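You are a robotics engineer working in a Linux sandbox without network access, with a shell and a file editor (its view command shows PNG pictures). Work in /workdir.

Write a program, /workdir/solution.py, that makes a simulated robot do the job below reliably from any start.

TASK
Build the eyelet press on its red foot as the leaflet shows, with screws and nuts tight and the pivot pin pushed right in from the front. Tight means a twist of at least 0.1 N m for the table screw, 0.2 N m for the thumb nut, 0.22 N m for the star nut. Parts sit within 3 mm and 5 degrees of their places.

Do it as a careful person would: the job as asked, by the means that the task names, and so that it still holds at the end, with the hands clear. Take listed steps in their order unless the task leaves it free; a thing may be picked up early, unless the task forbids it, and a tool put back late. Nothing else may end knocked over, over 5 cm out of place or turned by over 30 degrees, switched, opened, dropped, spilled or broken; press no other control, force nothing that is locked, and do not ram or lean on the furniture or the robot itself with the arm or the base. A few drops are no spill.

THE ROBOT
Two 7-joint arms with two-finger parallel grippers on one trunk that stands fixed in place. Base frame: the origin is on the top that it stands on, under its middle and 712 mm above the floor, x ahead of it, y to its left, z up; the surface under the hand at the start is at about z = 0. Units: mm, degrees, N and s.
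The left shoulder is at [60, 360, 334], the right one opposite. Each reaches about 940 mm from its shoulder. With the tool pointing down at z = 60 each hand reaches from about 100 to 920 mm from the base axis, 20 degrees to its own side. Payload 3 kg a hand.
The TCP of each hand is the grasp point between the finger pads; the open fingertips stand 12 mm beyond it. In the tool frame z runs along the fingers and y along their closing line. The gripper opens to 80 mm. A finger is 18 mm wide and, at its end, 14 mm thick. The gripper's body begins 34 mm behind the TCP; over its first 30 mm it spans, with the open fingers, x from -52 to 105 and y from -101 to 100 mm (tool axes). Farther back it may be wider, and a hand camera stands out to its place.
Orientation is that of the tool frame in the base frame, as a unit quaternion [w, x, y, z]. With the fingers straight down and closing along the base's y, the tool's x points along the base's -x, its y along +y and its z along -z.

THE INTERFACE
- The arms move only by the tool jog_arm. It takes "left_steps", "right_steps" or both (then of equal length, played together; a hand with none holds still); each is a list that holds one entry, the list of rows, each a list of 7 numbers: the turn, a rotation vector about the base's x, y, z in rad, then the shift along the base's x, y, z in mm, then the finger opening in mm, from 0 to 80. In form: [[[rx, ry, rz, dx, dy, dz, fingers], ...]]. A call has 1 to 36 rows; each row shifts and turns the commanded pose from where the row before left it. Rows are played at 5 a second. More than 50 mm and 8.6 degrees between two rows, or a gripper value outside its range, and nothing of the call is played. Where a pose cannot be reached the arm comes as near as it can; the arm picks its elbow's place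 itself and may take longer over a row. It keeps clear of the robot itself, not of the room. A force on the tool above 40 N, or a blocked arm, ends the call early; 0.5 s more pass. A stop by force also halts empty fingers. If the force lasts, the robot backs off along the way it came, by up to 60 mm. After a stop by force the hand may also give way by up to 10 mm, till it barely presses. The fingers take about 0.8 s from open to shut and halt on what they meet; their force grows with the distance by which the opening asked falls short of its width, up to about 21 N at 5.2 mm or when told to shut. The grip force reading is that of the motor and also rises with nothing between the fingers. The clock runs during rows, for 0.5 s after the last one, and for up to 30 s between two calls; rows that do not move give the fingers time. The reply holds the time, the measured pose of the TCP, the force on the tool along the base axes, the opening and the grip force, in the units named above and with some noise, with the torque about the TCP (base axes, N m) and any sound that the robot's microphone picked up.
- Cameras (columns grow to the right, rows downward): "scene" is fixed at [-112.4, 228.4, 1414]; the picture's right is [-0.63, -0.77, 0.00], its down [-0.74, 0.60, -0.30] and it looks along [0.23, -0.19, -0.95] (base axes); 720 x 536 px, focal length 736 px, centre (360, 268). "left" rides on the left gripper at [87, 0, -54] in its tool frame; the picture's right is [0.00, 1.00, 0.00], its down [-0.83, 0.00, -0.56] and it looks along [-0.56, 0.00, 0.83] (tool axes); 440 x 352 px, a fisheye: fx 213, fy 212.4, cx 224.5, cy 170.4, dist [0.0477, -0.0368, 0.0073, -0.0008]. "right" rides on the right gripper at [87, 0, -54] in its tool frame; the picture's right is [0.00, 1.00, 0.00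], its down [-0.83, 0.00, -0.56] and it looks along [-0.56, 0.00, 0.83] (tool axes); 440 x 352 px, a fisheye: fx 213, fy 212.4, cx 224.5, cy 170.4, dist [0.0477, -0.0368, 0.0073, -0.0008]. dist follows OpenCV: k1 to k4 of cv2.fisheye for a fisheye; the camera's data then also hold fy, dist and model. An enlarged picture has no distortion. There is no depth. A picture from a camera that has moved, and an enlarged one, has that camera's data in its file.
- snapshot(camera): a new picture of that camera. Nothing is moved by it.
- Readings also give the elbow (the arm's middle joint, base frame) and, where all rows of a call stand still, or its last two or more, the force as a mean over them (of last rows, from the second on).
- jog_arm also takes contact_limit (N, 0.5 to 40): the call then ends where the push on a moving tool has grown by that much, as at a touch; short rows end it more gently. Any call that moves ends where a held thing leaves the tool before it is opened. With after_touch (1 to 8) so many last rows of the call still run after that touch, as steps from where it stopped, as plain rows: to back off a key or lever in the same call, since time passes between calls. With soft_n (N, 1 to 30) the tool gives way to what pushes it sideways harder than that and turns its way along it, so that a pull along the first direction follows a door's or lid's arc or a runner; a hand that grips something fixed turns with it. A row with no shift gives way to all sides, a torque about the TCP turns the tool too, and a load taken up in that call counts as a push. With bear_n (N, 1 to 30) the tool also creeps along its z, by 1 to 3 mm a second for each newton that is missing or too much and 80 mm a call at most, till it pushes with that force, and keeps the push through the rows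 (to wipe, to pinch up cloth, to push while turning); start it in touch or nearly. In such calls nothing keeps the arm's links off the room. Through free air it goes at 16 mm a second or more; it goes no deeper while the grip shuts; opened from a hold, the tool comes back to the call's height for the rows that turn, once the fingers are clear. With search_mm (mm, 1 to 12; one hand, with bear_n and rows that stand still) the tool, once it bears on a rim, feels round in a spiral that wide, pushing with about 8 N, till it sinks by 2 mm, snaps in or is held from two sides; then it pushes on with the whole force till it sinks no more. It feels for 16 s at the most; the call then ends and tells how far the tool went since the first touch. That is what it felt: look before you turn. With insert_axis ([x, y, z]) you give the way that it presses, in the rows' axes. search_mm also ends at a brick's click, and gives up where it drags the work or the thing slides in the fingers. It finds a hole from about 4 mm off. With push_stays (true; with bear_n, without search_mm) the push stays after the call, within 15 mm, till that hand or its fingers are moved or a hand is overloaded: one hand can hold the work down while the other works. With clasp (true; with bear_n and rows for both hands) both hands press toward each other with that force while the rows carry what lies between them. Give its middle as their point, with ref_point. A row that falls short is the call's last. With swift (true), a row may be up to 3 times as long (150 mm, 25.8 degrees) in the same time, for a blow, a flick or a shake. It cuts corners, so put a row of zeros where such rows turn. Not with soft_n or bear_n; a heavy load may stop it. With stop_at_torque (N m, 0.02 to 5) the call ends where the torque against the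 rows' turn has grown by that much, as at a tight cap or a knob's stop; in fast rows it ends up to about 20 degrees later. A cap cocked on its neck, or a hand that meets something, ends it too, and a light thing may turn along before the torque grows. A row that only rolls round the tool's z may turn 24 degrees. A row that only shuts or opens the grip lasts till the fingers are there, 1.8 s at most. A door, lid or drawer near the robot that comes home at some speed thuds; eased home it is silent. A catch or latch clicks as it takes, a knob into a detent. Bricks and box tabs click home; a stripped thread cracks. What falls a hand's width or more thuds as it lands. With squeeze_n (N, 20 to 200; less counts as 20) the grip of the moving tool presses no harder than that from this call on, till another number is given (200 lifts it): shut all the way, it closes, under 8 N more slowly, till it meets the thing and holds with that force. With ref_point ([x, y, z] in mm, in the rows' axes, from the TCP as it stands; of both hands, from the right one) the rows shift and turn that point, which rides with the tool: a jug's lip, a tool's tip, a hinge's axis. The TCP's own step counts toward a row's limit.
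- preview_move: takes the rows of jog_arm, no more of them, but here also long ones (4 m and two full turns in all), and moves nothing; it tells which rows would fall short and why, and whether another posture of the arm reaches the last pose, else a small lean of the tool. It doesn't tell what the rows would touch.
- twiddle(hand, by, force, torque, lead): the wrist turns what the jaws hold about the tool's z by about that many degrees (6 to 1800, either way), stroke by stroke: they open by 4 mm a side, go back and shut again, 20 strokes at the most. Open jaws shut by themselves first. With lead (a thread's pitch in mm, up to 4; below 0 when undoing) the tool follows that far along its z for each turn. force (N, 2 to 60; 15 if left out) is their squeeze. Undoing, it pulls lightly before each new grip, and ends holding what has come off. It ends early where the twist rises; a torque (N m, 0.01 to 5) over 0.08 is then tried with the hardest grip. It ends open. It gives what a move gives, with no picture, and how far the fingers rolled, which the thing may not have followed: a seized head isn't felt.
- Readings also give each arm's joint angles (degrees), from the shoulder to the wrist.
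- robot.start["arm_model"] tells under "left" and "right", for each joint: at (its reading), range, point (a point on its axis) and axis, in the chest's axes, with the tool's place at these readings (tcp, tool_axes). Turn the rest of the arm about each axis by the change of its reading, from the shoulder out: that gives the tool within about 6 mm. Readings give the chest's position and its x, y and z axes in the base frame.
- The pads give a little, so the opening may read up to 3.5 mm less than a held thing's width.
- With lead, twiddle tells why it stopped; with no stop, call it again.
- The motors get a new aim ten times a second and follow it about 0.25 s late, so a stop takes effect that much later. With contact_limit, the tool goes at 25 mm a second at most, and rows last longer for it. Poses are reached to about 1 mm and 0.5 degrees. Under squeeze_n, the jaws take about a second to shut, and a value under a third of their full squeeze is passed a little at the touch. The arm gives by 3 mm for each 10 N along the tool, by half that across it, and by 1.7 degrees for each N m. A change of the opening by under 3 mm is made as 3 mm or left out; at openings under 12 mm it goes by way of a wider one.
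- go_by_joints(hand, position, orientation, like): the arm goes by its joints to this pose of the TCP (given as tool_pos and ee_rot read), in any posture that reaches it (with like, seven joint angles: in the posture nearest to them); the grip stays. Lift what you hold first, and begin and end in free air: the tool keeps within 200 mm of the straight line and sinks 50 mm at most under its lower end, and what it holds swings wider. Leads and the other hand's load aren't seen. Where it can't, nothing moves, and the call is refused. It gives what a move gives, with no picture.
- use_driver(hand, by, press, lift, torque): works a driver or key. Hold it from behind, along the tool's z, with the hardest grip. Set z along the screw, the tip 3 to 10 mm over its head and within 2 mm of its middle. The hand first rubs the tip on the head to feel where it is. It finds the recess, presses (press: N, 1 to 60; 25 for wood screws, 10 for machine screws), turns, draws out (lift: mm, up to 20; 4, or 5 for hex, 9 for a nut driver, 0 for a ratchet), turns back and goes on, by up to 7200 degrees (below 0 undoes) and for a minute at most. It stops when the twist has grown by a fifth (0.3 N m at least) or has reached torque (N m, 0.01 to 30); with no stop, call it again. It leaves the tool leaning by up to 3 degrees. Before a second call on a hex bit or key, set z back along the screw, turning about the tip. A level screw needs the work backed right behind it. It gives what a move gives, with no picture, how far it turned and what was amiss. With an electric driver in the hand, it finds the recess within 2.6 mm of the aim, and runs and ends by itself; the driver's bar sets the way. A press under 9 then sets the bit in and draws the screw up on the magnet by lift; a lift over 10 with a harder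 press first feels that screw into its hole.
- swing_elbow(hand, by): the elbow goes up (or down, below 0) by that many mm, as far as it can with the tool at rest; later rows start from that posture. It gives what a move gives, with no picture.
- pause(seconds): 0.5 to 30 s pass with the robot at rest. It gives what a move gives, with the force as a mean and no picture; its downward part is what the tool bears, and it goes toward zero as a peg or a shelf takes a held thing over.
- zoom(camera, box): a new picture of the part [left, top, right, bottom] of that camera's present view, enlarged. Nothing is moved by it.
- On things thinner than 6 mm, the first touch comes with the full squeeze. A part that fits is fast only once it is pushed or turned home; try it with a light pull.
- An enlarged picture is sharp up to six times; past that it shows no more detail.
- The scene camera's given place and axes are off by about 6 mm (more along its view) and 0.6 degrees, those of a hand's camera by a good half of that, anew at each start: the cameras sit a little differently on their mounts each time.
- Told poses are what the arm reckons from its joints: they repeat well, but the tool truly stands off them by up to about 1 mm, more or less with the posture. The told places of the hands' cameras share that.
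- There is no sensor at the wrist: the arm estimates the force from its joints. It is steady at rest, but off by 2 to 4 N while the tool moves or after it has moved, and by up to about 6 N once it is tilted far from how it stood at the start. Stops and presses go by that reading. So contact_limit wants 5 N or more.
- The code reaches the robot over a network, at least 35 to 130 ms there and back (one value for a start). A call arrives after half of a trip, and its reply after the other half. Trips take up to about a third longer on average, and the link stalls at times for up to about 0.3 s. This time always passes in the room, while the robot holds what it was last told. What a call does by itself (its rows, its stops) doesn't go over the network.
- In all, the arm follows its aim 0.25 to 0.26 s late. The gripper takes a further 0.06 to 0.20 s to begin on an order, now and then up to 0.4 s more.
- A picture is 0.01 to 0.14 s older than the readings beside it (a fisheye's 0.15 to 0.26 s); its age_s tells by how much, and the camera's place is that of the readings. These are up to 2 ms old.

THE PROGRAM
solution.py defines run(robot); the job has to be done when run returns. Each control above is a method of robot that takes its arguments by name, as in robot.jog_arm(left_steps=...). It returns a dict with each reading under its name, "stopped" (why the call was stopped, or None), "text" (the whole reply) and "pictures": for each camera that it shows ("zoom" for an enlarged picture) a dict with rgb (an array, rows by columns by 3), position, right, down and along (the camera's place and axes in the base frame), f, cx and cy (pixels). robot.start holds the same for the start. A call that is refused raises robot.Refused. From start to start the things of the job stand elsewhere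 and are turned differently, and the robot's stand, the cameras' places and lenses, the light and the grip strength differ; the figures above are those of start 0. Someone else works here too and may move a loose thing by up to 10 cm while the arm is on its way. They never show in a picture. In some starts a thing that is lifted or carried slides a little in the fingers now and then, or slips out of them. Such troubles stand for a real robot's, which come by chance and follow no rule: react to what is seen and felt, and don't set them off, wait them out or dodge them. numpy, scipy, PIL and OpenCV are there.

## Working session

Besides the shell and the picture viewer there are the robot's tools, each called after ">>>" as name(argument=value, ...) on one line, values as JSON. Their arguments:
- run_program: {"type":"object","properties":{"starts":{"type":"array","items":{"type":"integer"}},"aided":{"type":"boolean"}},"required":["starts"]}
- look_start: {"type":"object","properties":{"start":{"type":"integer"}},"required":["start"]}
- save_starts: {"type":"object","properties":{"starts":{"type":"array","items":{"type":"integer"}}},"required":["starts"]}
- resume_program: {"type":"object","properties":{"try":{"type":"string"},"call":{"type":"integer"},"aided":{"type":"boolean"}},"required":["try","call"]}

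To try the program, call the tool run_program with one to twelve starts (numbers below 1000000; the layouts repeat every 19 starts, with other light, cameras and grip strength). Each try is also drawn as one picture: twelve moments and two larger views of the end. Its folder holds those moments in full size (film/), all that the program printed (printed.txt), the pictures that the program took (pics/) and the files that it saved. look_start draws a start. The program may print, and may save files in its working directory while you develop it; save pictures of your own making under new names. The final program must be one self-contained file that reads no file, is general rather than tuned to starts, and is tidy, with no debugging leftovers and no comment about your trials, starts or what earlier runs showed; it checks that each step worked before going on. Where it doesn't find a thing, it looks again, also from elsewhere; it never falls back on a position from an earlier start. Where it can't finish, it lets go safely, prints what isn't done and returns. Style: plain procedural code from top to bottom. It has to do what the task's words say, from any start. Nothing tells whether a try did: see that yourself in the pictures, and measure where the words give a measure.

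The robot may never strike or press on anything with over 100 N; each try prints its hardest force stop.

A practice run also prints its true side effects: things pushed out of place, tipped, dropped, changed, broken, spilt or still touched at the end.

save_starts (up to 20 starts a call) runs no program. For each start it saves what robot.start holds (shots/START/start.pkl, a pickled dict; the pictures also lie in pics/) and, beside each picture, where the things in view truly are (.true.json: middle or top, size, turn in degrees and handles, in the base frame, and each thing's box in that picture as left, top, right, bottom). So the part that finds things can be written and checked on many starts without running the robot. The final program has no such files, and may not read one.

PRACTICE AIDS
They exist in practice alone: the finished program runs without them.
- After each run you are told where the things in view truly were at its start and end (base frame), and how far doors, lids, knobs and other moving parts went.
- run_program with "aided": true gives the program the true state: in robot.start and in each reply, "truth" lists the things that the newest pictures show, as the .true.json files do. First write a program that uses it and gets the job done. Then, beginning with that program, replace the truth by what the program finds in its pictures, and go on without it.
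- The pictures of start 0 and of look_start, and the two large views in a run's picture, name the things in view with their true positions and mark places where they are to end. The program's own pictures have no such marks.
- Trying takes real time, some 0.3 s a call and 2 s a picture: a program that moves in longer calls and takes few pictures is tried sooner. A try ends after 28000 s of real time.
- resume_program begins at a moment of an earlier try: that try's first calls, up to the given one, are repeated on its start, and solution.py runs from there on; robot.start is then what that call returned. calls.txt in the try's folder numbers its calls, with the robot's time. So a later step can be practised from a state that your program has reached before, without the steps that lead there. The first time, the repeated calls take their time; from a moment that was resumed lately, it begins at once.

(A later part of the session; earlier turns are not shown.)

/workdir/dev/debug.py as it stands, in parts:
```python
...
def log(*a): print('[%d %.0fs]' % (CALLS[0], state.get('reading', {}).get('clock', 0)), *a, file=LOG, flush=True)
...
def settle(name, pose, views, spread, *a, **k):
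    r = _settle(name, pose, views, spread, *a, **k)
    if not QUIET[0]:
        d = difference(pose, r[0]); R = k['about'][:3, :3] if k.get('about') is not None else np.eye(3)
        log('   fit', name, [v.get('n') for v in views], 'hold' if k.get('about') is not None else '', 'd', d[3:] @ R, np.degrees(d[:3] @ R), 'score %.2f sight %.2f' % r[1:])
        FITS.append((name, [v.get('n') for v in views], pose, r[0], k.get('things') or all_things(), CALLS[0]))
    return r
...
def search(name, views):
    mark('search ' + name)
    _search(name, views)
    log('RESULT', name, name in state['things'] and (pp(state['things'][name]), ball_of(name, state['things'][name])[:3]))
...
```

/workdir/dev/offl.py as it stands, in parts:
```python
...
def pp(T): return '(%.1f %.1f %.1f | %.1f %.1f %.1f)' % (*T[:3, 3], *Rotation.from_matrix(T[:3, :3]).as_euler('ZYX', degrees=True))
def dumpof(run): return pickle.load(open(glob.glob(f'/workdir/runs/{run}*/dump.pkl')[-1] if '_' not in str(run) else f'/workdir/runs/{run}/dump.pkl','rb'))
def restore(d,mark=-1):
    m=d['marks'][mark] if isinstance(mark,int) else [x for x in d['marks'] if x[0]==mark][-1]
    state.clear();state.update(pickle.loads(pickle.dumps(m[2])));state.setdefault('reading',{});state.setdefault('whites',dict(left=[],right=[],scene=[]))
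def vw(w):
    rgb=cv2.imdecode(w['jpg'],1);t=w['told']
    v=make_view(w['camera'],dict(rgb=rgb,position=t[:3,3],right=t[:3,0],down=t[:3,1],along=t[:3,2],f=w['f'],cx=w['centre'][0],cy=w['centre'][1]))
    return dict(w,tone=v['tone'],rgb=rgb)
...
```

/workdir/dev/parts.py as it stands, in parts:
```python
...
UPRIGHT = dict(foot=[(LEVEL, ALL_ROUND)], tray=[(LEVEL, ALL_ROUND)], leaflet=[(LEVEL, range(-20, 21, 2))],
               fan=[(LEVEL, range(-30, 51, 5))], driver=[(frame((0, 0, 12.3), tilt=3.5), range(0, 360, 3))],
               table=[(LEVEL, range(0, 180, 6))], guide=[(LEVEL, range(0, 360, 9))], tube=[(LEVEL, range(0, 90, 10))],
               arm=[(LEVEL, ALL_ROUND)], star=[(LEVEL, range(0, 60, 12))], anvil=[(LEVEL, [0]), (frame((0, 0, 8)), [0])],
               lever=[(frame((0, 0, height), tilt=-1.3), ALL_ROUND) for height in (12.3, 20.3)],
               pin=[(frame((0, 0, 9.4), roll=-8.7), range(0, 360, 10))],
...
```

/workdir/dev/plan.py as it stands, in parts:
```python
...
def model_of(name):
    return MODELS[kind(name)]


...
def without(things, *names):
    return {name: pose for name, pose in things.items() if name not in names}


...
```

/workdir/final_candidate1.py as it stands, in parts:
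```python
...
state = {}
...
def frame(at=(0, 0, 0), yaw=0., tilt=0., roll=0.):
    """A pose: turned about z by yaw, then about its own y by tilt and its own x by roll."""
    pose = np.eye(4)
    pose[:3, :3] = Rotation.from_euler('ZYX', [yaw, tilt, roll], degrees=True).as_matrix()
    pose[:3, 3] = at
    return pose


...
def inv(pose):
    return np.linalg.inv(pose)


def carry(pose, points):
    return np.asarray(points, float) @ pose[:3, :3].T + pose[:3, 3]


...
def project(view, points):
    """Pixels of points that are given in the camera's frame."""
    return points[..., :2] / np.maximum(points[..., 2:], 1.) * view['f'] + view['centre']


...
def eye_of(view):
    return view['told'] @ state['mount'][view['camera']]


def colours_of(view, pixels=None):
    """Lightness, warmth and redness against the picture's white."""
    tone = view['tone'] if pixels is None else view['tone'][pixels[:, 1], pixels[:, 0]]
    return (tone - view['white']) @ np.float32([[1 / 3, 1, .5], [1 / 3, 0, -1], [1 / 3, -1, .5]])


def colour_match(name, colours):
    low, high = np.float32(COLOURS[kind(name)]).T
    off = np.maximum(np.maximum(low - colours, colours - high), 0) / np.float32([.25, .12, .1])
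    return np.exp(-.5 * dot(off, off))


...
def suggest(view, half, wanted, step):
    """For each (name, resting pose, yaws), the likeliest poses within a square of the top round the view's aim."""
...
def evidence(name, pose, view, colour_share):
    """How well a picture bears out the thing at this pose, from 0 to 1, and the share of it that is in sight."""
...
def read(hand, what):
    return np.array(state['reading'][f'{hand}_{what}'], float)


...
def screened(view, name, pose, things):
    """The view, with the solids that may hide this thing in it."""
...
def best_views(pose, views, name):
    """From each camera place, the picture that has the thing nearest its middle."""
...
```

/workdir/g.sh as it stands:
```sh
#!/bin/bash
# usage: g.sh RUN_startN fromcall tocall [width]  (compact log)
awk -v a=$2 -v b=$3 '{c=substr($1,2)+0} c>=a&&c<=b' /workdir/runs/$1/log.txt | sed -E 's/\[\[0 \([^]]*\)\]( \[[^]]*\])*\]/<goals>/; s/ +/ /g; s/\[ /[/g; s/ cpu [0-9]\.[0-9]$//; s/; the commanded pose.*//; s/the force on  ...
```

View /workdir/tmp/a.png

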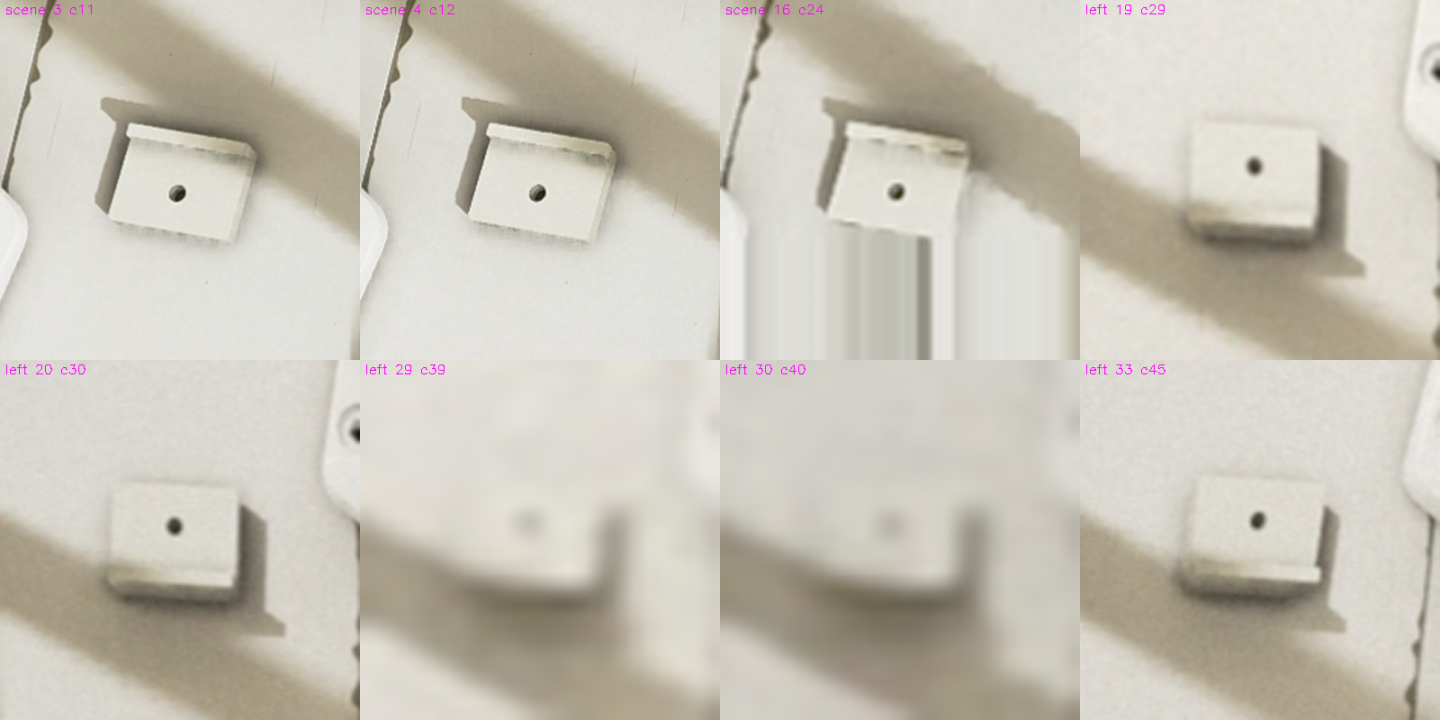

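```bash
cd /workdir && cat dev/parts.py; cat > tmp/g124.py <<'E'
exec(open('dev/offl.py').read())
d=dumpof('067_start124');restore(d,'take_stock parts')
views=[vw(w) for w in d['views'] if w['call']<=91 and w['aim'][2]==0]
T=frame((85,208,0),176)
known=without(state['things'],'guide')
for v in best_views(T,views,'guide'):
    p,s,g=settle('guide',T,[v],(3,.1,.01,3),(5,3),0,known)
    to=inv(eye_of(v))@p;px=project(v,carry(to,model_of('guide')['patch'])).astype(int)
    px=px[(px>=0).all(1)&(px<v['size']).all(1)]
    c=np.median(colours_of(v,px),axis=0)
    print(v['n'],v['camera'],pp(p),'%.2f %.2f'%(s,g),c,colour_match('guide',c),'grain %.4f'%v['grain'],'nocolour %.2f'%evidence('guide',p,screened(v,'guide',p,known),0)[0],v['white'])
    print('   ',[('%.2f'%a,pp(b)) for a,_,b in suggest(v,120,[('guide',*r) for r in UPRIGHT['guide']],2.)])
E
python tmp/g124.py
```

```text
SIDEWAYS, OTHER_SIDE, LENGTHWAYS = frame(roll=90), frame(roll=-90), frame(tilt=90)
SHEET, CAGE = frame(tilt=-63.2), frame((0, 0, 265), tilt=-90)
CHEEK = [[34.3, 22], [66.3, 22], [66.3, 71], [59.3, 78], [41.3, 78], [34.3, 71]]
STAR = disc(2, sides=48) * (17.25 + 1.93 * np.cos(np.arange(48) * np.pi / 4))[:, None]
MODELS = dict(
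    foot=build(prism(oblong(194, 84, 50, 0, 12), 1, 19), prism(oblong(190, 80, 50), 19, 20, ''), hole(disc(10.3), 20),
               *[hole(disc(5.8, x), 20) for x in (-28, 28)],
               *[prism(disc(10.4, x, side * y), 20, 24.3, 't', weight=.3) for x, y in ((-33, 35), (137, 31)) for side in (1, -1)],
               prism(disc(6.1, 63), 20, 40.4, 's'), prism(oblong(20, 20, 117), 20, 98.5, 'bs', weight=2),
               prism(oblong(16.5, 16.5, 117), 98.5, 101.7, 't'), prism(disc(8, 117), 101.7, 121.2, 's'), gap=4),
    tray=build(prism(oblong(199, 148), 0, 8, 'tb'), prism(oblong(90.7, 32, -50, 52, 4), 8, 17.5, 't'),
               prism(oblong(32, 32, 22.2, 52, 4), 8, 19.8, 't'), hole(disc(10.4, 22.2, 52), 19.8),
               prism(oblong(32, 32, 72.1, 52, 4), 8, 37.5, 't'), prism(oblong(11.7, 23.8, -24), 8, 13, 't'),
               *[prism(oblong(7.3, 6, x, y), 8, 20.5, 't') for x in (61.5, 78) for y in (-36.5, -50.3)], gap=5),
    leaflet=build(prism(oblong(54, 123, 46, -134, 7), -1, 0, 't', SHEET, 2), prism(oblong(297, 420, 148.5), -2, 0, 't', SHEET),
                  *[hole(oblong(88, 80, 141 + 88 * row, 80 * column), 0, SHEET, .5) for row in (0, 1) for column in range(-2, 3)],
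                  *[hole(oblong(88, width, 53, y), 0, SHEET, .5) for width, y in ((80, 160), (160, 40), (160, -120))], gap=10),
    fan=build(prism(disc(40, 10, -75), 40, 42, '', CAGE),
              *lathed(CAGE, (-5, 200, ''), (28, 268, '')), prism(disc(268), 28, 38, 't', CAGE, 3),
              *lathed(CAGE, (38, 268, ''), (73, 185, 't'), (81, 90, 't')),
              prism(disc(100), -110, -5, '', CAGE), prism(disc(205, -10), 0, 22, 't'),
              prism(disc(60, 40), 22, 220, ''), prism(disc(70, -62), 22, 55, ''), gap=12),
    driver=build(*lathed(LENGTHWAYS, (-25, 24.8, ''), (-8, 25.5, 'bs'), (-3, 23, 's'), (0, 16, 'st')),
                 *lathed(LENGTHWAYS, (-103, 18, ''), (-100, 26, 'bs'), (-95, 31, 's'), (-88, 32.5, 'st'), (-58, 32.5, 's'),
                         (-40, 29.5, 's'), (-25, 24.8, 's')),
                 prism(disc(6), 0, 86, 'st', LENGTHWAYS), *lathed(LENGTHWAYS, (86, 5.6, ''), (97, 5.4, 's'), (101, 1.5, 's'))),
    table=build(prism(oblong(80, 54, corner=4.2), 0, 8), hole(disc(10.9), 8), *[hole(disc(6.65, x), 8) for x in (-28, 28)]),
    screw=build(prism(disc(11), 18, 21.3), prism(disc(5.9), 1, 18, 's'), prism(disc(9), 21.3, 22, ''), prism(disc(4), 0, 1, ''), gap=2),
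    anvil=build(prism(disc(20), 20.5, 30), prism(disc(9.8), 0, 20.5, 's'), prism(disc(5), 30, 34, 't', weight=.3)),
    guide=build(prism(oblong(36, 48, corner=2), 0, 10), prism(oblong(5, 48, -15.5), 10, 18, 'ts'), hole(disc(6.6, 4), 10)),
    thumb=build(prism(disc(25.8), 6.8, 16), prism(disc(15), 0, 6.8, 'bs'), hole(disc(6.3), 16)),
    tube=build(prism(oblong(32, 32, corner=3.4), 0, 60), hole(oblong(20.9, 20.9), 60)),
    arm=build(prism(oblong(156, 34, 59, 0, 7.8), 0, 21.6), hole(oblong(20.6, 20.6, 117), 21.6), hole(disc(13), 22),
              prism(disc(30.9, sides=12), 21.6, 24.6, 't'), prism(CHEEK, 6.7, 12.7, at=SIDEWAYS),
              prism(CHEEK, -12.7, -6.7, at=SIDEWAYS), prism(oblong(3, 13.4, 35.8), 22, 56.9, 't'),
              hole(disc(8.8, 50.3, 65), 12.7, SIDEWAYS), hole(disc(8.8, 50.3, -65), 12.7, OTHER_SIDE)),
    spring=build(prism(disc(22.2), .5, 24.5), hole(disc(15), 24.5), prism(disc(19), 0, .5, '')),
    collar=build(prism(disc(32), 0, 8), hole(disc(9), 8)),
    ram=build(prism(disc(22), 79.5, 88), prism(disc(11.8), 0, 79.5, 's')),
    star=build(prism(STAR, 5, 16), prism(disc(18), 0, 5, 'bs'), hole(disc(8.5), 16)),
    lever=build(prism(disc(17.6), -130, -76, 'bs', LENGTHWAYS), prism(oblong(64, 11.8, -44), -7, 7, 'tb'),
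                prism([[-8, -12], [8, -12], [12, -8], [12, 8], [8, 12], [-8, 12], [-12, 8], [-12, -8]], -5.9, 5.9, at=SIDEWAYS),
                hole(disc(9), 5.9, SIDEWAYS), hole(disc(9), 5.9, OTHER_SIDE)),
    pin=build(prism(disc(19), 0, 12, at=SIDEWAYS), prism(disc(8), -36, 0, 's', SIDEWAYS)),
)
NEUTRAL = (-.05, .03)
COLOURS = dict(leaflet=((-1.3, -.4), (.15, .7), (.02, .3)), fan=((-.7, .2), (-.7, -.15), (-.2, .05)),
               foot=((-1.3, -.7), (.4, .7), (.15, .35)), arm=((-1.35, -.7), (.35, .65), (.12, .3)),
               tray=((-.9, -.2), (.55, 1.1), (-.25, -.05)), driver=((-.9, -.2), (-.8, -.3), (-.05, .2)),
               table=((-.95, -.4), (0, .18), NEUTRAL), collar=((-.95, -.4), (0, .18), NEUTRAL),
               screw=((-1, -.2), (0, .25), NEUTRAL), ram=((-.9, -.2), (0, .2), NEUTRAL),
               guide=((-.6, .3), (0, .22), NEUTRAL), spring=((-1.3, -.6), (-.55, -.25), (-.03, .08)),
               anvil=((-1.15, -.4), (.6, 1.15), (-.27, -.1)), thumb=((-1.15, -.4), (.6, 1.15), (-.27, -.1)),
               pin=((-.8, -.2), (.9, 1.3), (-.45, -.28)), tube=((-1.6, -.8), (-.08, .1), NEUTRAL),
               star=((-1.6, -.85), (-.08, .1), NEUTRAL), lever=((-1.7, -.95), (-.08, .1), NEUTRAL))
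LEVEL, ALL_ROUND = np.eye(4), range(0, 360, 4)
# The poses of things that are the right way up, and the yaws in which they are looked for.
UPRIGHT = dict(foot=[(LEVEL, ALL_ROUND)], tray=[(LEVEL, ALL_ROUND)], leaflet=[(LEVEL, range(-20, 21, 2))],
               fan=[(LEVEL, range(-30, 51, 5))], driver=[(frame((0, 0, 12.3), tilt=3.5), range(0, 360, 3))],
               table=[(LEVEL, range(0, 180, 6))], guide=[(LEVEL, range(0, 360, 9))], tube=[(LEVEL, range(0, 90, 10))],
               arm=[(LEVEL, ALL_ROUND)], star=[(LEVEL, range(0, 60, 12))], anvil=[(LEVEL, [0]), (frame((0, 0, 8)), [0])],
               lever=[(frame((0, 0, height), tilt=-1.3), ALL_ROUND) for height in (12.3, 20.3)],
               pin=[(frame((0, 0, 9.4), roll=-8.7), range(0, 360, 10))],
               **{name: [(LEVEL, [0])] for name in ('thumb', 'spring', 'collar', 'screw', 'ram')})
# The tilts and rolls in which parts may come to rest when they fall.
FALLEN = dict(screw=[(81.5, 0), (55, 0), (180, 0)], anvil=[(76, 0), (90, 0), (152, 0)], thumb=[(51.5, 0), (90, 0), (180, 0)],
              guide=[(90, 0), (-90, 0), (14.5, 180), (0, 90), (0, -90)], tube=[(90, 0)], arm=[(0, 92), (0, -92)], spring=[(90, 0)],
              ram=[(86.3, 0), (180, 0)], star=[(0, 90), (180, 0)], lever=[(2, 90)], pin=[(0, 90)])
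# These lie on their sides, at a height and a slope that have to be seen.
LYING = ('lever', 'driver')
# The axes of round things.
AXES = dict(driver=0, pin=1, **dict.fromkeys(('screw', 'anvil', 'thumb', 'spring', 'collar', 'ram'), 2))
# The score from which a thing counts as found, where it isn't the usual one.
SURE = dict(leaflet=.28, fan=.28, tray=.28, driver=.27)
# The leaflet's order: what each part sits on, its seat there, and how far before the seat it first meets something.
SEATS = dict(table=('foot', frame((0, 0, 20)), 0), screw1=('foot', frame((-28, 0, 16)), 12), screw2=('foot', frame((28, 0, 16)), 12),
             anvil=('foot', frame((0, 0, 7.5)), 20.5), guide=('foot', frame((59, 0, 20)), 20.5),
             thumb=('foot', frame((63, 0, 30)), 10.5), tube=('foot', frame((117, 0, 20)), 101.5),
             arm=('foot', frame((0, 0, 80)), 41.5), spring=('arm', frame((0, 0, 22)), 3),
             collar=('foot', frame((117, 0, 102)), 19.5), ram=('arm', frame((0, 0, -31.5)), 79.5),
             star=('foot', frame((117, 0, 110)), 11.5), lever=('arm', frame((50.3, 0, 65)), 25),
             pin=('arm', frame((50.3, -12.7, 65)), 36))
62 right (86.2 208.3 -0.0 | 176.3 -0.0 -0.0) 0.33 1.00 [-0.11  0.06 -0.02] 1.0 grain 0.0098 nocolour 0.34 [5.28 5.25 5.2 ]
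    [('0.28', '(212.0 -100.0 0.0 | -171.0 0.0 0.0)'), ('0.27', '(200.0 -34.0 0.0 | -171.0 0.0 0.0)'), ('0.24', '(206.0 -66.0 0.0 | -171.0 0.0 0.0)')]
3 scene (85.0 208.0 0.0 | 176.0 0.0 0.0) 0.00 0.00 [-0.    0.03 -0.01] 1.0 grain 0.0072 nocolour 0.00 [5.46 5.46 5.42]
    [('0.54', '(84.0 206.0 0.0 | 180.0 0.0 0.0)')]
20 left (85.1 206.9 0.0 | 175.9 -0.0 0.0) 0.49 1.00 [-0.    0.02 -0.01] 1.0 grain 0.0105 nocolour 0.52 [5.41 5.4  5.35]
    [('0.26', '(164.0 294.0 0.0 | 90.0 0.0 0.0)'), ('0.25', '(104.0 294.0 0.0 | 90.0 0.0 0.0)'), ('0.25', '(138.0 294.0 0.0 | 90.0 0.0 0.0)')]
33 left (83.6 207.0 0.0 | 176.1 0.0 -0.0) 0.42 1.00 [-0.02  0.03 -0.01] 1.0 grain 0.0112 nocolour 0.44 [5.44 5.42 5.38]
    [('0.26', '(84.0 206.0 0.0 | 171.0 0.0 0.0)'), ('0.25', '(136.0 104.0 0.0 | 0.0 0.0 0.0)'), ('0.24', '(116.0 78.0 0.0 | 90.0 0.0 0.0)')]
19 left (85.4 207.1 -0.0 | 176.0 -0.0 0.0) 0.45 1.00 [-0.03  0.02 -0.01] 1.0 grain 0.0104 nocolour 0.48 [5.49 5.48 5.43]
    [('0.29', '(84.0 206.0 0.0 | 171.0 0.0 0.0)'), ('0.26', '(132.0 114.0 0.0 | 90.0 0.0 0.0)'), ('0.25', '(118.0 194.0 0.0 | 153.0 0.0 0.0)')]
48 right (83.4 208.2 0.0 | 176.3 0.0 -0.0) 0.41 1.00 [-0.03  0.04 -0.02] 1.0 grain 0.0124 nocolour 0.43 [5.2  5.18 5.14]
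    [('0.29', '(200.0 74.0 0.0 | -171.0 0.0 0.0)'), ('0.27', '(206.0 32.0 0.0 | 180.0 0.0 0.0)'), ('0.26', '(158.0 20.0 0.0 | -162.0 0.0 0.0)')]
```

```bash
cd /workdir && cat > tmp/scr.py <<'E'
import glob,re,sys
for f in sorted(glob.glob('runs/0[4-9]*/log.txt')):
    L=open(f).read().split('\n')
    if not any('MARK take_stock' in l for l in L): continue
    out=[]
    for i,l in enumerate(L):
        if 'MARK mount table' in l:
            m=[x for x in L[i-3:i] if 'fit table' in x]
            if m: out.append('T'+re.search(r'd (\[[^]]*\])',m[-1]).group(1).replace('  ',' '))
        m=re.search(r'\] aim \w+ (screw\d)',l)
        if m:
            ff=[x for x in L[i-4:i] if 'fit foot' in x]
            s=m.group(1)[-1]+':F'+(' '.join(re.search(r'd \[([^]]*)\]',ff[-1]).group(1).split()[:2]) if ff else '')
            for x in L[i+1:i+40]:
                if 'stuck' in x: s+=' S'+x.split()[-1]
                if 'since the first touch' in x: s+=re.search(r'touch: (\[[^]]*\])',x).group(1)
                if 'push_home' in x: s+=' '+x.split('->')[1].split()[0][0]
                if 'fit screw' in x: s+=' sc'+re.search(r'score (\S+)',x).group(1)
                if 'MARK' in x: break
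            out.append(s)
    print(f[5:-8],' | '.join(out))
E
python tmp/scr.py | cut -c1-260
```

```text
041_start66 T[0.47 0.52 0.47] | 1:F0.07 -1.14 T sc0.38 | 2:F-0.02 -0.64 T sc0.44
041_start73 T[ 0.04 -0.43 0.46] | 1:F-0.52 -0.05 T sc0.54 | 2:F0.46 -0.04 T sc0.45
041_start76 T[-0.42 -0.08 0.47] | 1:F0.59 -0.43 T sc0.30 | 2:F-0.65 -1. T sc0.51
041_start83 T[ 0.62 -0.32 0.74] | 1:F0.26 -0.6 S3.3 S3.4 S3.4 F | 1:F0.21 -0.36 T sc0.48 | 2:F-0.27 -0.39 T sc0.44
042_start100 T[-0.88 -0.49 1.05] | 1:F0.5 -0.79 T sc0.52 | 2:F0.22 -0.84 T sc0.47
042_start101 T[ 0.52 -0.01 0.46] | 1:F0.07 -0.47 T sc0.50 | 2:F-0.08 -0.36 T sc0.54
042_start103 T[0.09 1.09 0.68] | 1:F0.2 1.15 T sc0.58 | T[-0.31 0.02 0.3 ] | T[-0.34 0.25 0.5 ] | 2:F0.18 0.65 S3.3 S2.3 T sc0.53
042_start105 T[ 0.69 -0.25 -0.1 ] | 1:F-0. -0.39 T sc0.57 | 2:F-0.44 0.09 T sc0.54
042_start107 T[ 0.89 -1.48 0.9 ] | 1:F-0.33 0.02 T sc0.41 | 2:F-0.83 0.56 T sc0.45
042_start96 T[ 0.3  0.11 -0.26] | 1:F0.97 -0.52 T sc0.53 | 2:F0.42 -0.6 T sc0.62
042_start97 T[-0.53 -0.1  0.31] | 1:F0.14 0.66 T sc0.41 | 2:F-1.04 0.05 T sc0.45
042_start99 T[-0.09 0.43 -0.06] | 1:F-0.3 0.36 T sc0.43 | 2:F-0.24 -0.29 T sc0.55
062_start108 T[ 0.59 -0.02 0.54] | T[ 0.7  0.14 -0.05] | 1:F-0.26 0.02 T sc0.61 | 2:F-0.19 -0.3 T sc0.58
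062_start109 T[ 0.1  0.89 -0.14] | 1:F0.22 -0.16 T sc0.53 | 2:F-1.04 0.4 T sc0.50
062_start110 T[ 0.87 -0.14 0.11] | 1:F-0.71 0.1 T sc0.44 | 2:F-0.41 -0.36 T sc0.38
062_start111 T[-0.53 0.98 -0.11] | 1:F-1.06 -0.39 T sc0.57 | 2:F-0.24 -0.48 T sc0.62
062_start112 T[ 0.31 -0.78 -0.11] | 1:F-0.94 0.68 S11.8[0.3, -0.7, -11.8] T sc0.53 | 2:F-0.34 0.28 T sc0.69
062_start113 T[-0.49 -0.58 0.66] | 1:F0.19 0.37 T sc0.56 | 2:F-0.02 -0.21 T sc0.59
062_start114 T[ 0.08 -0.72 0.9 ] | 1:F0.7 1.53 T sc0.50 | 2:F0.85 0.21 S12.2[0.8, 3.5, -11.8] T sc0.50
065_start115 T[ 0.21 -0.07 0.63] | 1:F-0.98 -0.05 T sc0.56 | 2:F-0.94 -0.47 T sc0.53
065_start116 T[ 0.31 -0.13 0.36] | 1:F0.01 -0.19 T sc0.50 | 2:F-0.12 -0.28 T sc0.44
065_start117 
065_start118 T[ 0.05 -0.92 0.37] | 1:F0.6 0.47 S12.3[-1.0, -1.5, -8.6] S3.7 T sc0.36 | 2:F0.4 -0.55 S11.5[0.0, 0.1, -0.1] T sc0.56
065_start119 T[ 0.29 0.31 -0.3 ] | T[0.23 0.13 0.05] | 1:F0.17 0.11 S11.6[-2.0, 1.4, -8.6] S3.0 T sc0.59 | T[ 0.17 0.94 -0.14] | T[ 0.25 1.15 -0.18] | T[ 0.34 1.02 -0.5 ] | T[ 0.07 0.83 -0.06] | T[ 0.23 1.06 -0.02] | T[ 0.28 1.14 -0.46] | T[0.36 1.12 0.06] | 2
065_start120 T[-0.32 0.64 0.37] | 1:F-0.27 0.18 T sc0.41 | 2:F-0.34 0.15 T sc0.38
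065_start121 T[-0.19 -0.71 0.63] | 1:F0.09 -0.17 T sc0.45 | 2:F0.17 -0.7 S6.2 S6.2 S6.2 F | T[0.01 0.21 0. ] | 2:F0.16 -0.84 S6.6 S6.6 S6.5 F | T[-0.06 0.42 0.17] | 2:F0.02 -0.88 S9.6[0.4, 1.6, -4.3] S5.0 S4.9 S4.8 F | T[-0.11 -0.72 0.04] | 2:F0. -0.7 S5.7 S5.
067_start122 T[0.66 0.39 0.38] | 1:F0.78 0.39 T sc0.41 | 2:F0.54 0.57 T sc0.58
067_start123 T[0.38 0.26 0.55] | 1:F-0.11 -0.72 T sc0.52 | 2:F0.58 -0.07 T sc0.41
067_start124 T[0.43 0.91 0.44] | 1:F0.66 0.38 T sc0.48 | 2:F0.45 0.38 T sc0.38
067_start125 T[-0.5  0.75 0.1 ] | 1:F-0.07 0.6 T sc0.42 | 2:F-0.26 0.4 T sc0.49
067_start135 T[0.58 1.34 0.97] | 1:F0.69 0.1 T sc0.51 | 2:F0.71 -0.09 T sc0.48
067_start140 T[ 1.32 -0.4  0.86] | 1:F-1.06 0.51 S11.6[4.5, 1.4, -2.0] S9.5 S8.0 S2.4 F | T[-3.03 0.84 -0.16] | 1:F-0.54 -0.94 T sc0.15 sc0.26 | 2:F-0.13 -0.36 S11.8[-3.3, 0.9, -8.2] S3.7 S3.5 S2.9 T sc0.29
```

```bash
cd /workdir && cat dev/handle.py
```

```text
BACKED_OFF = frame((0, 0, -90))


def confirm(name, views, spread=(3, .2, .01, 2)):
    """Sets a thing's pose by the views if they bear it out. Gives None if it isn't in sight."""
    if not views:
        return None
    pose, score, sight = settle(name, state['things'][name], views, spread)
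    if score > .25 and sight > .1:
        state['things'][name] = pose
        return True
    return False if sight > .3 else None


def seen_shift(hand, base, point):
    """How the hand's camera sees a standing thing shifted from its noted pose, near a point on it."""
    pose = state['things'][base]
    return settle(base, pose, pictures(hand, point, 50) + regard(hand, base, pose), (1, .1, .01, .3))[0] @ inv(pose)


def go_to_top(plan):
    hand, other = plan['hand'], OTHER[plan['hand']]
    state['tried'] = hand, plan['place'] @ plan['grip']
    if np.abs(plan['wait'] - read(other, 'joint angles')).max() > 10:
        try:
            travel(other, plan['wait'])
        except Trouble:
            park(hand)
            travel(other, plan['wait'])
    travel(hand, plan['joints'])
    state['plans'][hand] = plan
    careful(hand, plan['top'], 2)


def careful(hand, target, rest=0, limit=10):
    """Moves the tool along a straight line on which it should meet nothing."""
    for _ in range(2):
        stopped = glide(hand, target, 5, rest, contact_limit=limit)
        if stopped:
            raise Blocked(f'the {hand} hand was stopped: {stopped}')
        if alike(tool(hand), target, 4, 3):
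            return
    raise Blocked(f'the {hand} hand fell short')


def go_in(plan, bend):
    for pose in [*plan['corners'], bend]:
        careful(plan['hand'], pose, 2)


def go_out(plan):
    for pose in [*plan['corners'], plan['top']]:
        careful(plan['hand'], pose, 2, 15)


def advance(hand, way, distance, limit=7, step=2):
    """Moves the tool along a direction till it touches, by that distance at the most."""
    count = int(np.ceil(max(distance, 1) / step))
    return jog(hand, [[0, 0, 0, *way * distance / count]] * count + [STILL], contact_limit=limit)


def holder(name):
    return next((hand for hand, (held, _) in state['held'].items() if held == name), None)


def fit_hold(hand, views, spread):
    """How the thing sits in the fingers, as the views show it, and the score. The spread's z is the way down."""
    name, hold = state['held'][hand]
    pose = tool(hand)
    plumb = pose @ frame(tilt=np.degrees(np.arctan2(-pose[2, 0], -pose[2, 2])))
    seen, score, sight = settle(name, pose @ hold, views, spread, about=plumb)
    return inv(pose) @ seen, score * (sight > .15)


def see_hold(hand, views, spread=(1, .4, .1, .3, .5, .5)):
    state['held'][hand] = state['held'][hand][0], fit_hold(hand, views, spread)[0]


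def slipped_out(hand):
    return hand in state['held'] and abs(read(hand, 'width') - state['width'][hand]) > 5


def check_hold(hand, more=()):
    """Makes sure that the thing is still held, and sees whether it has slid."""
    name, hold = state['held'][hand]
    if slipped_out(hand):
        raise Trouble(f'the {name} has left the fingers')
    views = regard(hand, name, tool(hand) @ hold) + list(more)
    slid, score = fit_hold(hand, views, (.7, .3, 6, .3, 2.5, .3))
    risen = tool(hand)[2, :3] @ (slid @ inv(hold))[:3, 3] > 2
    lead = .18 if risen else .06 if alike(slid, hold, 3, 181) else .03
    if not alike(slid, hold, 1.2, 2) and score > fit_hold(hand, views, (.5, .3, .2, .3, .5, .3))[1] + lead:
        log('SLID', name, pp(slid @ inv(hold)))
        state['held'][hand] = name, slid
    return views


def meeting(name, grips):
    """A pose in the air at which both hands can have these grips on the thing, and their postures just before it."""
    around, (left, right), options = surroundings(state['things'], np.zeros((0, 4)), 100.), map(grips.get, HANDS), []
    across, squared = unit((right - left)[:3, 2]), np.eye(4)
    ahead = unit(np.cross(across, .01 * left[:3, 0] - (left + right)[:3, 2]))
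    squared[:3, :3] = ahead, across, np.cross(ahead, across)
    for y, tilt, z, x, yaw, roll in product((0, -120, 120), (0, 40, -40, 90, -90), (330, 420, 250), (400, 330, 260), (0, 25, -25), (0, 20, -20)):
        pose = frame((x, y, z), yaw, 0, roll) @ frame(tilt=tilt) @ squared @ frame((left + right)[:3, 3] / -2)
        ways = {hand: pose @ grip @ np.array([BACKED_OFF, LEVEL]) for hand, grip in grips.items()}
        balls = {hand: np.concatenate(carry_balls(way, np.r_[hand_balls(60), [[0, 0, -200, 70]]])) for hand, way in ways.items()}
        every = np.concatenate([load_balls(name, pose), *balls.values()])
        if min(room_gaps(every, around), ball_gaps(every, STAND)) > 30:
            costs, postures = zip(*[posture_for(hand, ways[hand], dict(around, others=np.r_[around['others'], balls[OTHER[hand]]]))
                                    for hand in HANDS])
            options.append((sum(costs), pose, dict(zip(HANDS, postures))))
            if min(map(first, options)) < len(options) / 6:
                break
    cost, pose, postures = min(options, key=first, default=(np.inf, None, None))
    if cost == np.inf:
        raise Trouble(f'no room to pass the {name} from hand to hand')
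    log('meeting', cost, len(options), *postures.values())
    return pose, postures


def hand_over(giver, grip, width):
    """Passes the held thing to the other hand, which takes it with the given grip."""
    taker, name, own = OTHER[giver], state['held'][giver][0], inv(state['held'][giver][1])
    pose, postures = meeting(name, {giver: own, taker: grip})
    set_fingers(taker, width + PLAY)
    park(taker)
    for hand in (giver, taker):
        travel(hand, postures[hand])
    careful(giver, pose @ own, 2)
    see_hold(giver, check_hold(giver, regard(taker, name, pose)), (1.5, .5, 1.5, 1, 2, 1))
    target = tool(giver) @ state['held'][giver][1] @ grip
    try:
        careful(taker, target @ frame((0, 0, -40)))
        line_up(taker, target @ frame((0, 0, -40)), .5)
        careful(taker, target, 2)
        set_fingers(taker, 0)
        if abs(read(taker, 'width') + 1 - width) > 5:
            raise Trouble(f'the second hand missed the {name}')
    except Trouble:
        set_fingers(taker, width + PLAY)
        careful(taker, target @ BACKED_OFF, 2)
        raise
    state['held'][taker], state['width'][taker] = (name, inv(grip)), float(read(taker, 'width'))
    del state['held'][giver]
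    set_fingers(giver, state['width'][giver] + 1 + PLAY)
    careful(giver, tool(giver) @ BACKED_OFF, 2, 15)
    see_hold(taker, check_hold(taker, regard(giver, name, pose)), (1, .5, 1, 1, 2, 1))
    park(giver)


def come_over(name, plan):
    """Takes the hand to just above the thing, looking at it on the way; gives how far it is from where it was noted."""
    hand, before = plan['hand'], state['things'][name]
    go_to_top(plan)
    views = regard(hand, name, before)
    verdicts = [confirm(name, views)]
    if False not in verdicts:
        go_in(plan, state['things'][name] @ inv(before) @ plan['bend'])
        close = regard(hand, name, state['things'][name])
        verdicts.append(confirm(name, close))
    if False in verdicts or True not in verdicts:
        doubt(name)
        raise Trouble(f'the {name} is not where it was')
    if name in LYING:
        confirm(name, views + close, (1.5, 2, 1, 1))
    shift = state['things'][name] @ inv(before)
    line_up(hand, shift @ plan['bend'], .6)
    return shift


def take(name, plan):
    """Picks the thing up and lifts it to where the arm can travel."""
    hand = plan['hand']
    set_fingers(hand, plan['width'] + PLAY)
    shift = come_over(name, plan)
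    target = shift @ plan['place'] @ plan['grip']
    advance(hand, -UP, tool(hand)[2, 3] - target[2, 3])
    if not alike(tool(hand), target, 2.5, 2):
        doubt(name)
        raise Blocked(f'the fingers met something at the {name}')
    set_fingers(hand, 0)
    if read(hand, 'width') < 2.5 or abs(read(hand, 'width') + 1 - plan['width']) > 3.5 and not plan['anyhow']:
        set_fingers(hand, plan['width'] + PLAY)
        doubt(name)
        raise Blocked(f'the fingers missed the {name}')
    off = inv(tool(hand)) @ target
    state['held'][hand] = name, frame(off[:3, 3] * [1, 0, 1], tilt=np.degrees(off[0, 2])) @ inv(plan['grip'])
    state['width'][hand] = float(read(hand, 'width'))
    state['homes'].setdefault(name, state['things'][name])
    forget(name)
    see_hold(hand, regard(hand, name, all_things()[name]))
    careful(hand, shift @ plan['bend'], limit=25)
    go_out(plan)
    if 'then' in plan:
        hand_over(hand, *plan['then'])


def bring(hand, goals, moves=(LEVEL,), rise=25.):
    """Carries the held thing to the given height over one of the goals; gives the plan."""
    name, hold = state['held'][hand]
    plan = reach(hand, name, goals, inv(hold), state['width'][hand], scenes_for(hand, state['things']), moves, rise, spare=2)
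    if not plan:
        raise NoWay(f'no way to set the {name} down as it is held')
    go_to_top(plan)
    check_hold(hand)
    go_in(plan, plan['bend'] @ hold @ inv(state['held'][hand][1]))
    return plan


def let_go(hand):
    name, hold = state['held'].pop(hand)
    state['things'][name] = tool(hand) @ hold
    set_fingers(hand, min(80., state['width'][hand] + 1 + PLAY))


def withdraw(plan, name):
    """Takes the open hand away and gives its pictures of the thing from the way."""
    hand = plan['hand']
    careful(hand, raised(tool(hand), plan['bend'][2, 3] - tool(hand)[2, 3]), 2, 15)
    views = regard(hand, name, state['things'][name])
    go_out(plan)
    return views + regard(hand, name, state['things'][name])


def set_down(hand, goals):
    """Stands the held thing on the top, at one of the goals."""
    plan, name = bring(hand, goals), state['held'][hand][0]
    advance(hand, -UP, (tool(hand) @ state['held'][hand][1] - plan['place'])[2, 3] + 3, 6)
    let_go(hand)
    state['things'][name][2, 3] = plan['place'][2, 3]
    if confirm(name, withdraw(plan, name), (3, .2, .01, 7)) is False:
        forget(name)
        raise Trouble(f'the {name} did not stay where it was put')


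def in_holder(name):
    """Whether the part still sits in its own holder in the tray."""
    return name in TRAY_PLACES and name not in state['trail']


def plan_aside(name, things, limit, serves=bool):
    """A way to lift the thing to a free place that serves, or None. One that has been lost may also be moved just as it lies."""
    for anyhow in () if in_holder(name) else (False, True)[:1 + (name in state['trail'])]:
        goals = free_places(name, things, anyhow)
        for _ in range(5):
            plan = plan_move(name, things, goals, limit=limit, anyhow=anyhow)
            if not plan:
                break
            if serves({**things, name: plan['goal']}):
                return plan
            goals = [row for row in goals if not any(alike(row[1], pose, 1, 1) for _, pose in equals(name, plan['goal']))] or goals
    return None


def put_aside(hand, wanted=()):
    """Sets the held thing down where it is wanted or else at any free place, upright if it can be."""
    name = state['held'][hand][0]
    set_down(hand, [*wanted, *[(cost + 30 + 15 * lying, place) for lying in (False, True)
                               for cost, place in free_places(name, state['things'], lying)]])


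def look_again(name):
    search(name, [])
    if name not in state['things']:
        raise Trouble(f'the {name} is not where it was left')


def set_aside(name, limit, serves=bool):
    """Gets the thing to where there is more room, if that can be done within the limit of cost."""
    plan = plan_aside(name, state['things'], limit, serves)
    if plan:
        take(name, plan)
        put_aside(holder(name), [(0, plan['goal'])])
        if plan['anyhow']:
            forget(name)
            look_again(name)
    return bool(plan)


def push_aside(name, limit):
    """Pushes a thing that has been lost away from what it lies against, if that can be done within the limit of cost."""
    plan = name in state['trail'] and plan_push(name, state['things'], limit)
    if plan:
        hand, way = plan['hand'], plan['way']
        set_fingers(hand, 0)
        start = come_over(name, plan) @ plan['place'] @ plan['grip']
        careful(hand, start, 2, 7)
        advance(hand, way, plan['length'] + 5, 9)
        state['things'][name] = frame(way * max(0, (tool(hand) - start)[:3, 3] @ way - 5)) @ state['things'][name]
        forget(name)
        careful(hand, start, 2, 15)
        careful(hand, plan['bend'], 2, 15)
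        go_out(plan)
        set_fingers(hand, 60.)
        look_again(name)
    return bool(plan)


def make_room(name, goals, limit, serves):
    """Sets aside a part that keeps the hands from this thing or from its goal, if there is one."""
    things = state['things']
    own = cKDTree(np.concatenate([points_of({name: pose}) for _, pose in [(0, things[name]), *goals[:1]]]))
    near = {other: own.query(points_of({other: pose}))[0].min() for other, pose in without(things, name, *state['placed']).items()
            if other in SEATS and not in_holder(other)}
    for count in (1, 2):
        for one, *more in combinations(sorted((other for other in near if near[other] < 120), key=near.get)[:4], count):
            def freed(layout):
                return serves(without(layout, *more))
            if freed(without(things, one)) and set_aside(one, limit, freed):
                return True
    return False


def fetch(name, goals, moves=(LEVEL,), rise=25., suits=None):
    """Takes the thing so that it can be set down at one of the goals; gives the hand. Easy ways come first."""
    if name not in state['things']:
        raise Trouble(f'the {name} is not to be found')
    for limit in (36, 55, 100):
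        def plan_for(things):
            return plan_move(name, things, goals, moves, rise, suits, limit)

        def any_plan_for(things):
            return plan_for(things) or plan_aside(name, things, limit, plan_for)
        for _ in range(4):
            plan = plan_for(state['things'])
            if plan:
                take(name, plan)
                return holder(name)
            if not (set_aside(name, limit, plan_for)
                    or limit > 36 and (push_aside(name, limit) or make_room(name, goals, limit, any_plan_for))):
                break
    doubt(name)
    raise Trouble(f'no way to take the {name}')
```

```bash
cd /workdir && ./g.sh 067_start122 1455 1560 220 | head -60; echo; ./g.sh 067_start135 1335 1521 220
```

```text
[1458 2513s] fit lever [381] d [0.81 -0.16 -0.01] [0 0 0.21] score 0.55 sight 1.00
[1460 2519s] fit lever [382] d [-2.29 0.54 -0.01] [0 0 -0.02] score 0.60 sight 1.00
[1460 2519s] fit lever [381, 382] d [-0.13 -0.18 -0.4 ] [-0.02 -0.34 0.04] score 0.61 sight 2.00
[1469 2531s] fit lever [383] hold d [-0.2 0.16 -0.07] [0. 0.07 0.06] score 0.56 sight 0.39
[1471 2539s] take lever <right tilt -15 cost 4 13 wait -45 at (359.8 -506.5 19.2 | 173.7 -13.8 0.5) top [360. -507. 164.]> -> None
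[1471 2539s] MARK held lever
[1475 2545s] fit lever [384] hold d [-0.01 -0.24 0.01] [0 0.14 -0.14] score 0.54 sight 0.38
[1476 2548s] bring right <goals> 31.00 -> <right tilt -15 cost 4 0 wait -45 at (333.4 -25.5 153.2 | 90.4 -14.9 0) top [333. -25. 224.]>
[1479 2549s] fit lever [386] hold d [0.2 -0.15 0.03] [-0.01 0.1 -0.09] score 0.59 sight 0.38
[1479 2549s] fit lever [385, 386] hold d [0.2 -0.3 0 ] [-0.01 0.01 -0.18] score 0.64 sight 0.77
[1480 2549s] fit arm [385, 386, 387] d [0.25 0.32 -0.25] [-0.04 0.27 -0.52] score 0.45 sight 0.83
[1484 2552s] fit lever [389] hold d [-0.05 0.02 0.14] [0 -0.04 -0.01] score 0.61 sight 0.38
[1484 2552s] fit lever [388, 389] hold d [-0.01 0.04 0.02] [-0.01 -0.02 -0.02] score 0.64 sight 0.79
[1485 2552s] fit arm [388, 389, 390] d [0.26 0.34 -0.23] [-0.05 0.23 -0.49] score 0.49 sight 0.79
[1485 2552s] aim right lever (0.0 0 0.0 | 0 0.0 0) [0 0 -1.] -> (334.0 -24.9 153.0 | -90.4 14.8 179.8)
[1486 2557s] > jog_arm stopped in row 17 (right hand): contact
[1486 2557s] push_home right lever (334.0 -24.9 153.0 | -90.4 14.8 179.8) [0 0 -1.] -> True
[1486 2557s] left -0.16170239771358297
[1491 2563s] fit lever [391, 392] d [0.64 -0.39 1.06] [-1.6 0.07 -0.28] score 0.63 sight 2.00
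[1491 2563s] MARK mount lever
[1491 2563s] plan_move pin <goals> [(0.0 -41.0 0 | 0 0.0 0) (0.0 0 0.0 | 0 0.0 0)] 25  55 -> <right tilt 15 cost 21 37 wait -45 at (290.9 -397.6 24.2 | 6.3 15.0 0) top [462. -568. 146.]> cpu 14.6
[1496 2599s] fit pin [393] d [-3.1 0.74 0.01] [0. 0 0.12] score 0.43 sight 1.00
[1498 2610s] > jog_arm right hand out of reach, approached as far as the arm can: row 16 (row 16: joint 4 at its end (1 is at the shoulder); short by 5.0 mm and 0 degrees)
[1498 2610s] JOINTS right [-43.3, -29.9, -1.1, 114.8, -0.6, 95.1, 0.6] [-18.0, 0.2, 6.5, 173.8, -12.9, 20.9, -5.2]
[1499 2612s] take pin <right tilt 15 cost 21 37 wait -45 at (290.9 -397.6 24.2 | 6.3 15.0 0) top [462. -568. 146.]> RAISED Blocked('the right hand fell short')
[1499 2612s] TROUBLE mount pin the right hand fell short

[1335 2331s] fit arm [308, 309, 310] d [1.09 0.09 -0.08] [-0.1 -0.03 -0.31] score 0.51 sight 0.64
[1341 2339s] aim right lever (0.0 0 0 | 0 0.0 0) [0 0 -1.] -> (334.3 26.0 153.6 | -90.6 -15.0 -180.0)
[1342 2343s] > jog_arm stopped in row 17 (right hand): contact
[1342 2343s] push_home right lever (334.3 26.0 153.6 | -90.6 -15.0 -180.0) [0 0 -1.] -> True
[1342 2343s] left -0.5687205389421877
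[1347 2350s] fit lever [311, 312] d [0.91 0.16 0.62] [-1.36 0.15 -0.27] score 0.72 sight 2.00
[1347 2350s] MARK mount lever
[1347 2350s] plan_move pin <goals> [(0.0 -41.0 0 | 0 0.0 0) (0.0 0 0.0 | 0 0.0 0)] 25  36 -> <left tilt 15 cost 12 28 wait 30 at (274.1 -365.0 24.2 | -0.2 15.0 0) top [274. -254. 216.]> cpu 10.8
[1356 2374s] fit pin [313] d [0.75 -0.33 0 ] [0 0 0.14] score 0.53 sight 1.00
[1359 2384s] fit pin [314] d [0.38 -0.72 0 ] [0 0 0.04] score 0.48 sight 0.94
[1363 2391s] fit pin [315] hold d [-0.03 0.06 0 ] [0 -0.02 -0.02] score 0.17 sight 0.43
[1366 2402s] take pin <left tilt 15 cost 12 28 wait 30 at (274.1 -365.0 24.2 | -0.2 15.0 0) top [274. -254. 216.]> -> None
[1366 2402s] MARK held pin
[1370 2407s] fit pin [316] hold d [-0.02 -0.01 1.01] [0. -0.08 0.01] score 0.23 sight 0.48
[1371 2409s] bring left <goals> [(0.0 -41.0 0 | 0 0.0 0) (0.0 0 0.0 | 0 0.0 0)] 25 -> <left tilt 15 cost 9 0 wait 30 at (308.1 -35.4 149.6 | 0.1 15.2 0) top [267. -36. 195.]>
[1374 2411s] fit pin [318] hold d [-0.01 0.05 0.86] [0 -0.25 -0.01] score 0.15 sight 0.48
[1374 2411s] fit pin [317, 318] hold d [0.07 0.01 0 ] [0 0 -0.02] score 0.08 sight 0.96
[1375 2411s] fit arm [317, 318, 319] d [1.07 0.1 -0.06] [0.07 -0.25 -0.06] score 0.00 sight 0.00
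[1381 2419s] aim left pin (0.0 0 0 | 0 0.0 0) [1. 0 0.] -> (308.9 -35.4 149.4 | -180.0 -14.9 179.9)
[1382 2424s] push_home left pin (308.9 -35.4 149.4 | -180.0 -14.9 179.9) [1. 0 0.] -> True
[1383 2426s] left -0.995151522448443
[1385 2429s] > jog_arm stopped in row 4 (left hand): contact
[1385 2429s] TROUBLE mount pin the left hand was stopped: stopped in row 4 (left hand): contact
[1484 2494s] fit lever [390, 391] d [1.37 -0.01 -0.6 ] [0.2 -0.17 0.06] score 0.57 sight 1.08
[1484 2494s] MARK mount lever
[1494 2511s] fit pin [392, 393] d [0.78 0.13 -0.73] [-0.03 -0.09 0.42] score 0.38 sight 0.40
[1494 2511s] MARK mount pin
[1505 2528s] fit foot [394, 395] d [0.53 -0.05 -0.01] [0 0 0.13] score 0.56 sight 0.29
[1517 2546s] MARK straighten lever
[1521 2552s] MARK end
[1521 2552s] real 2538 cpu 255
```

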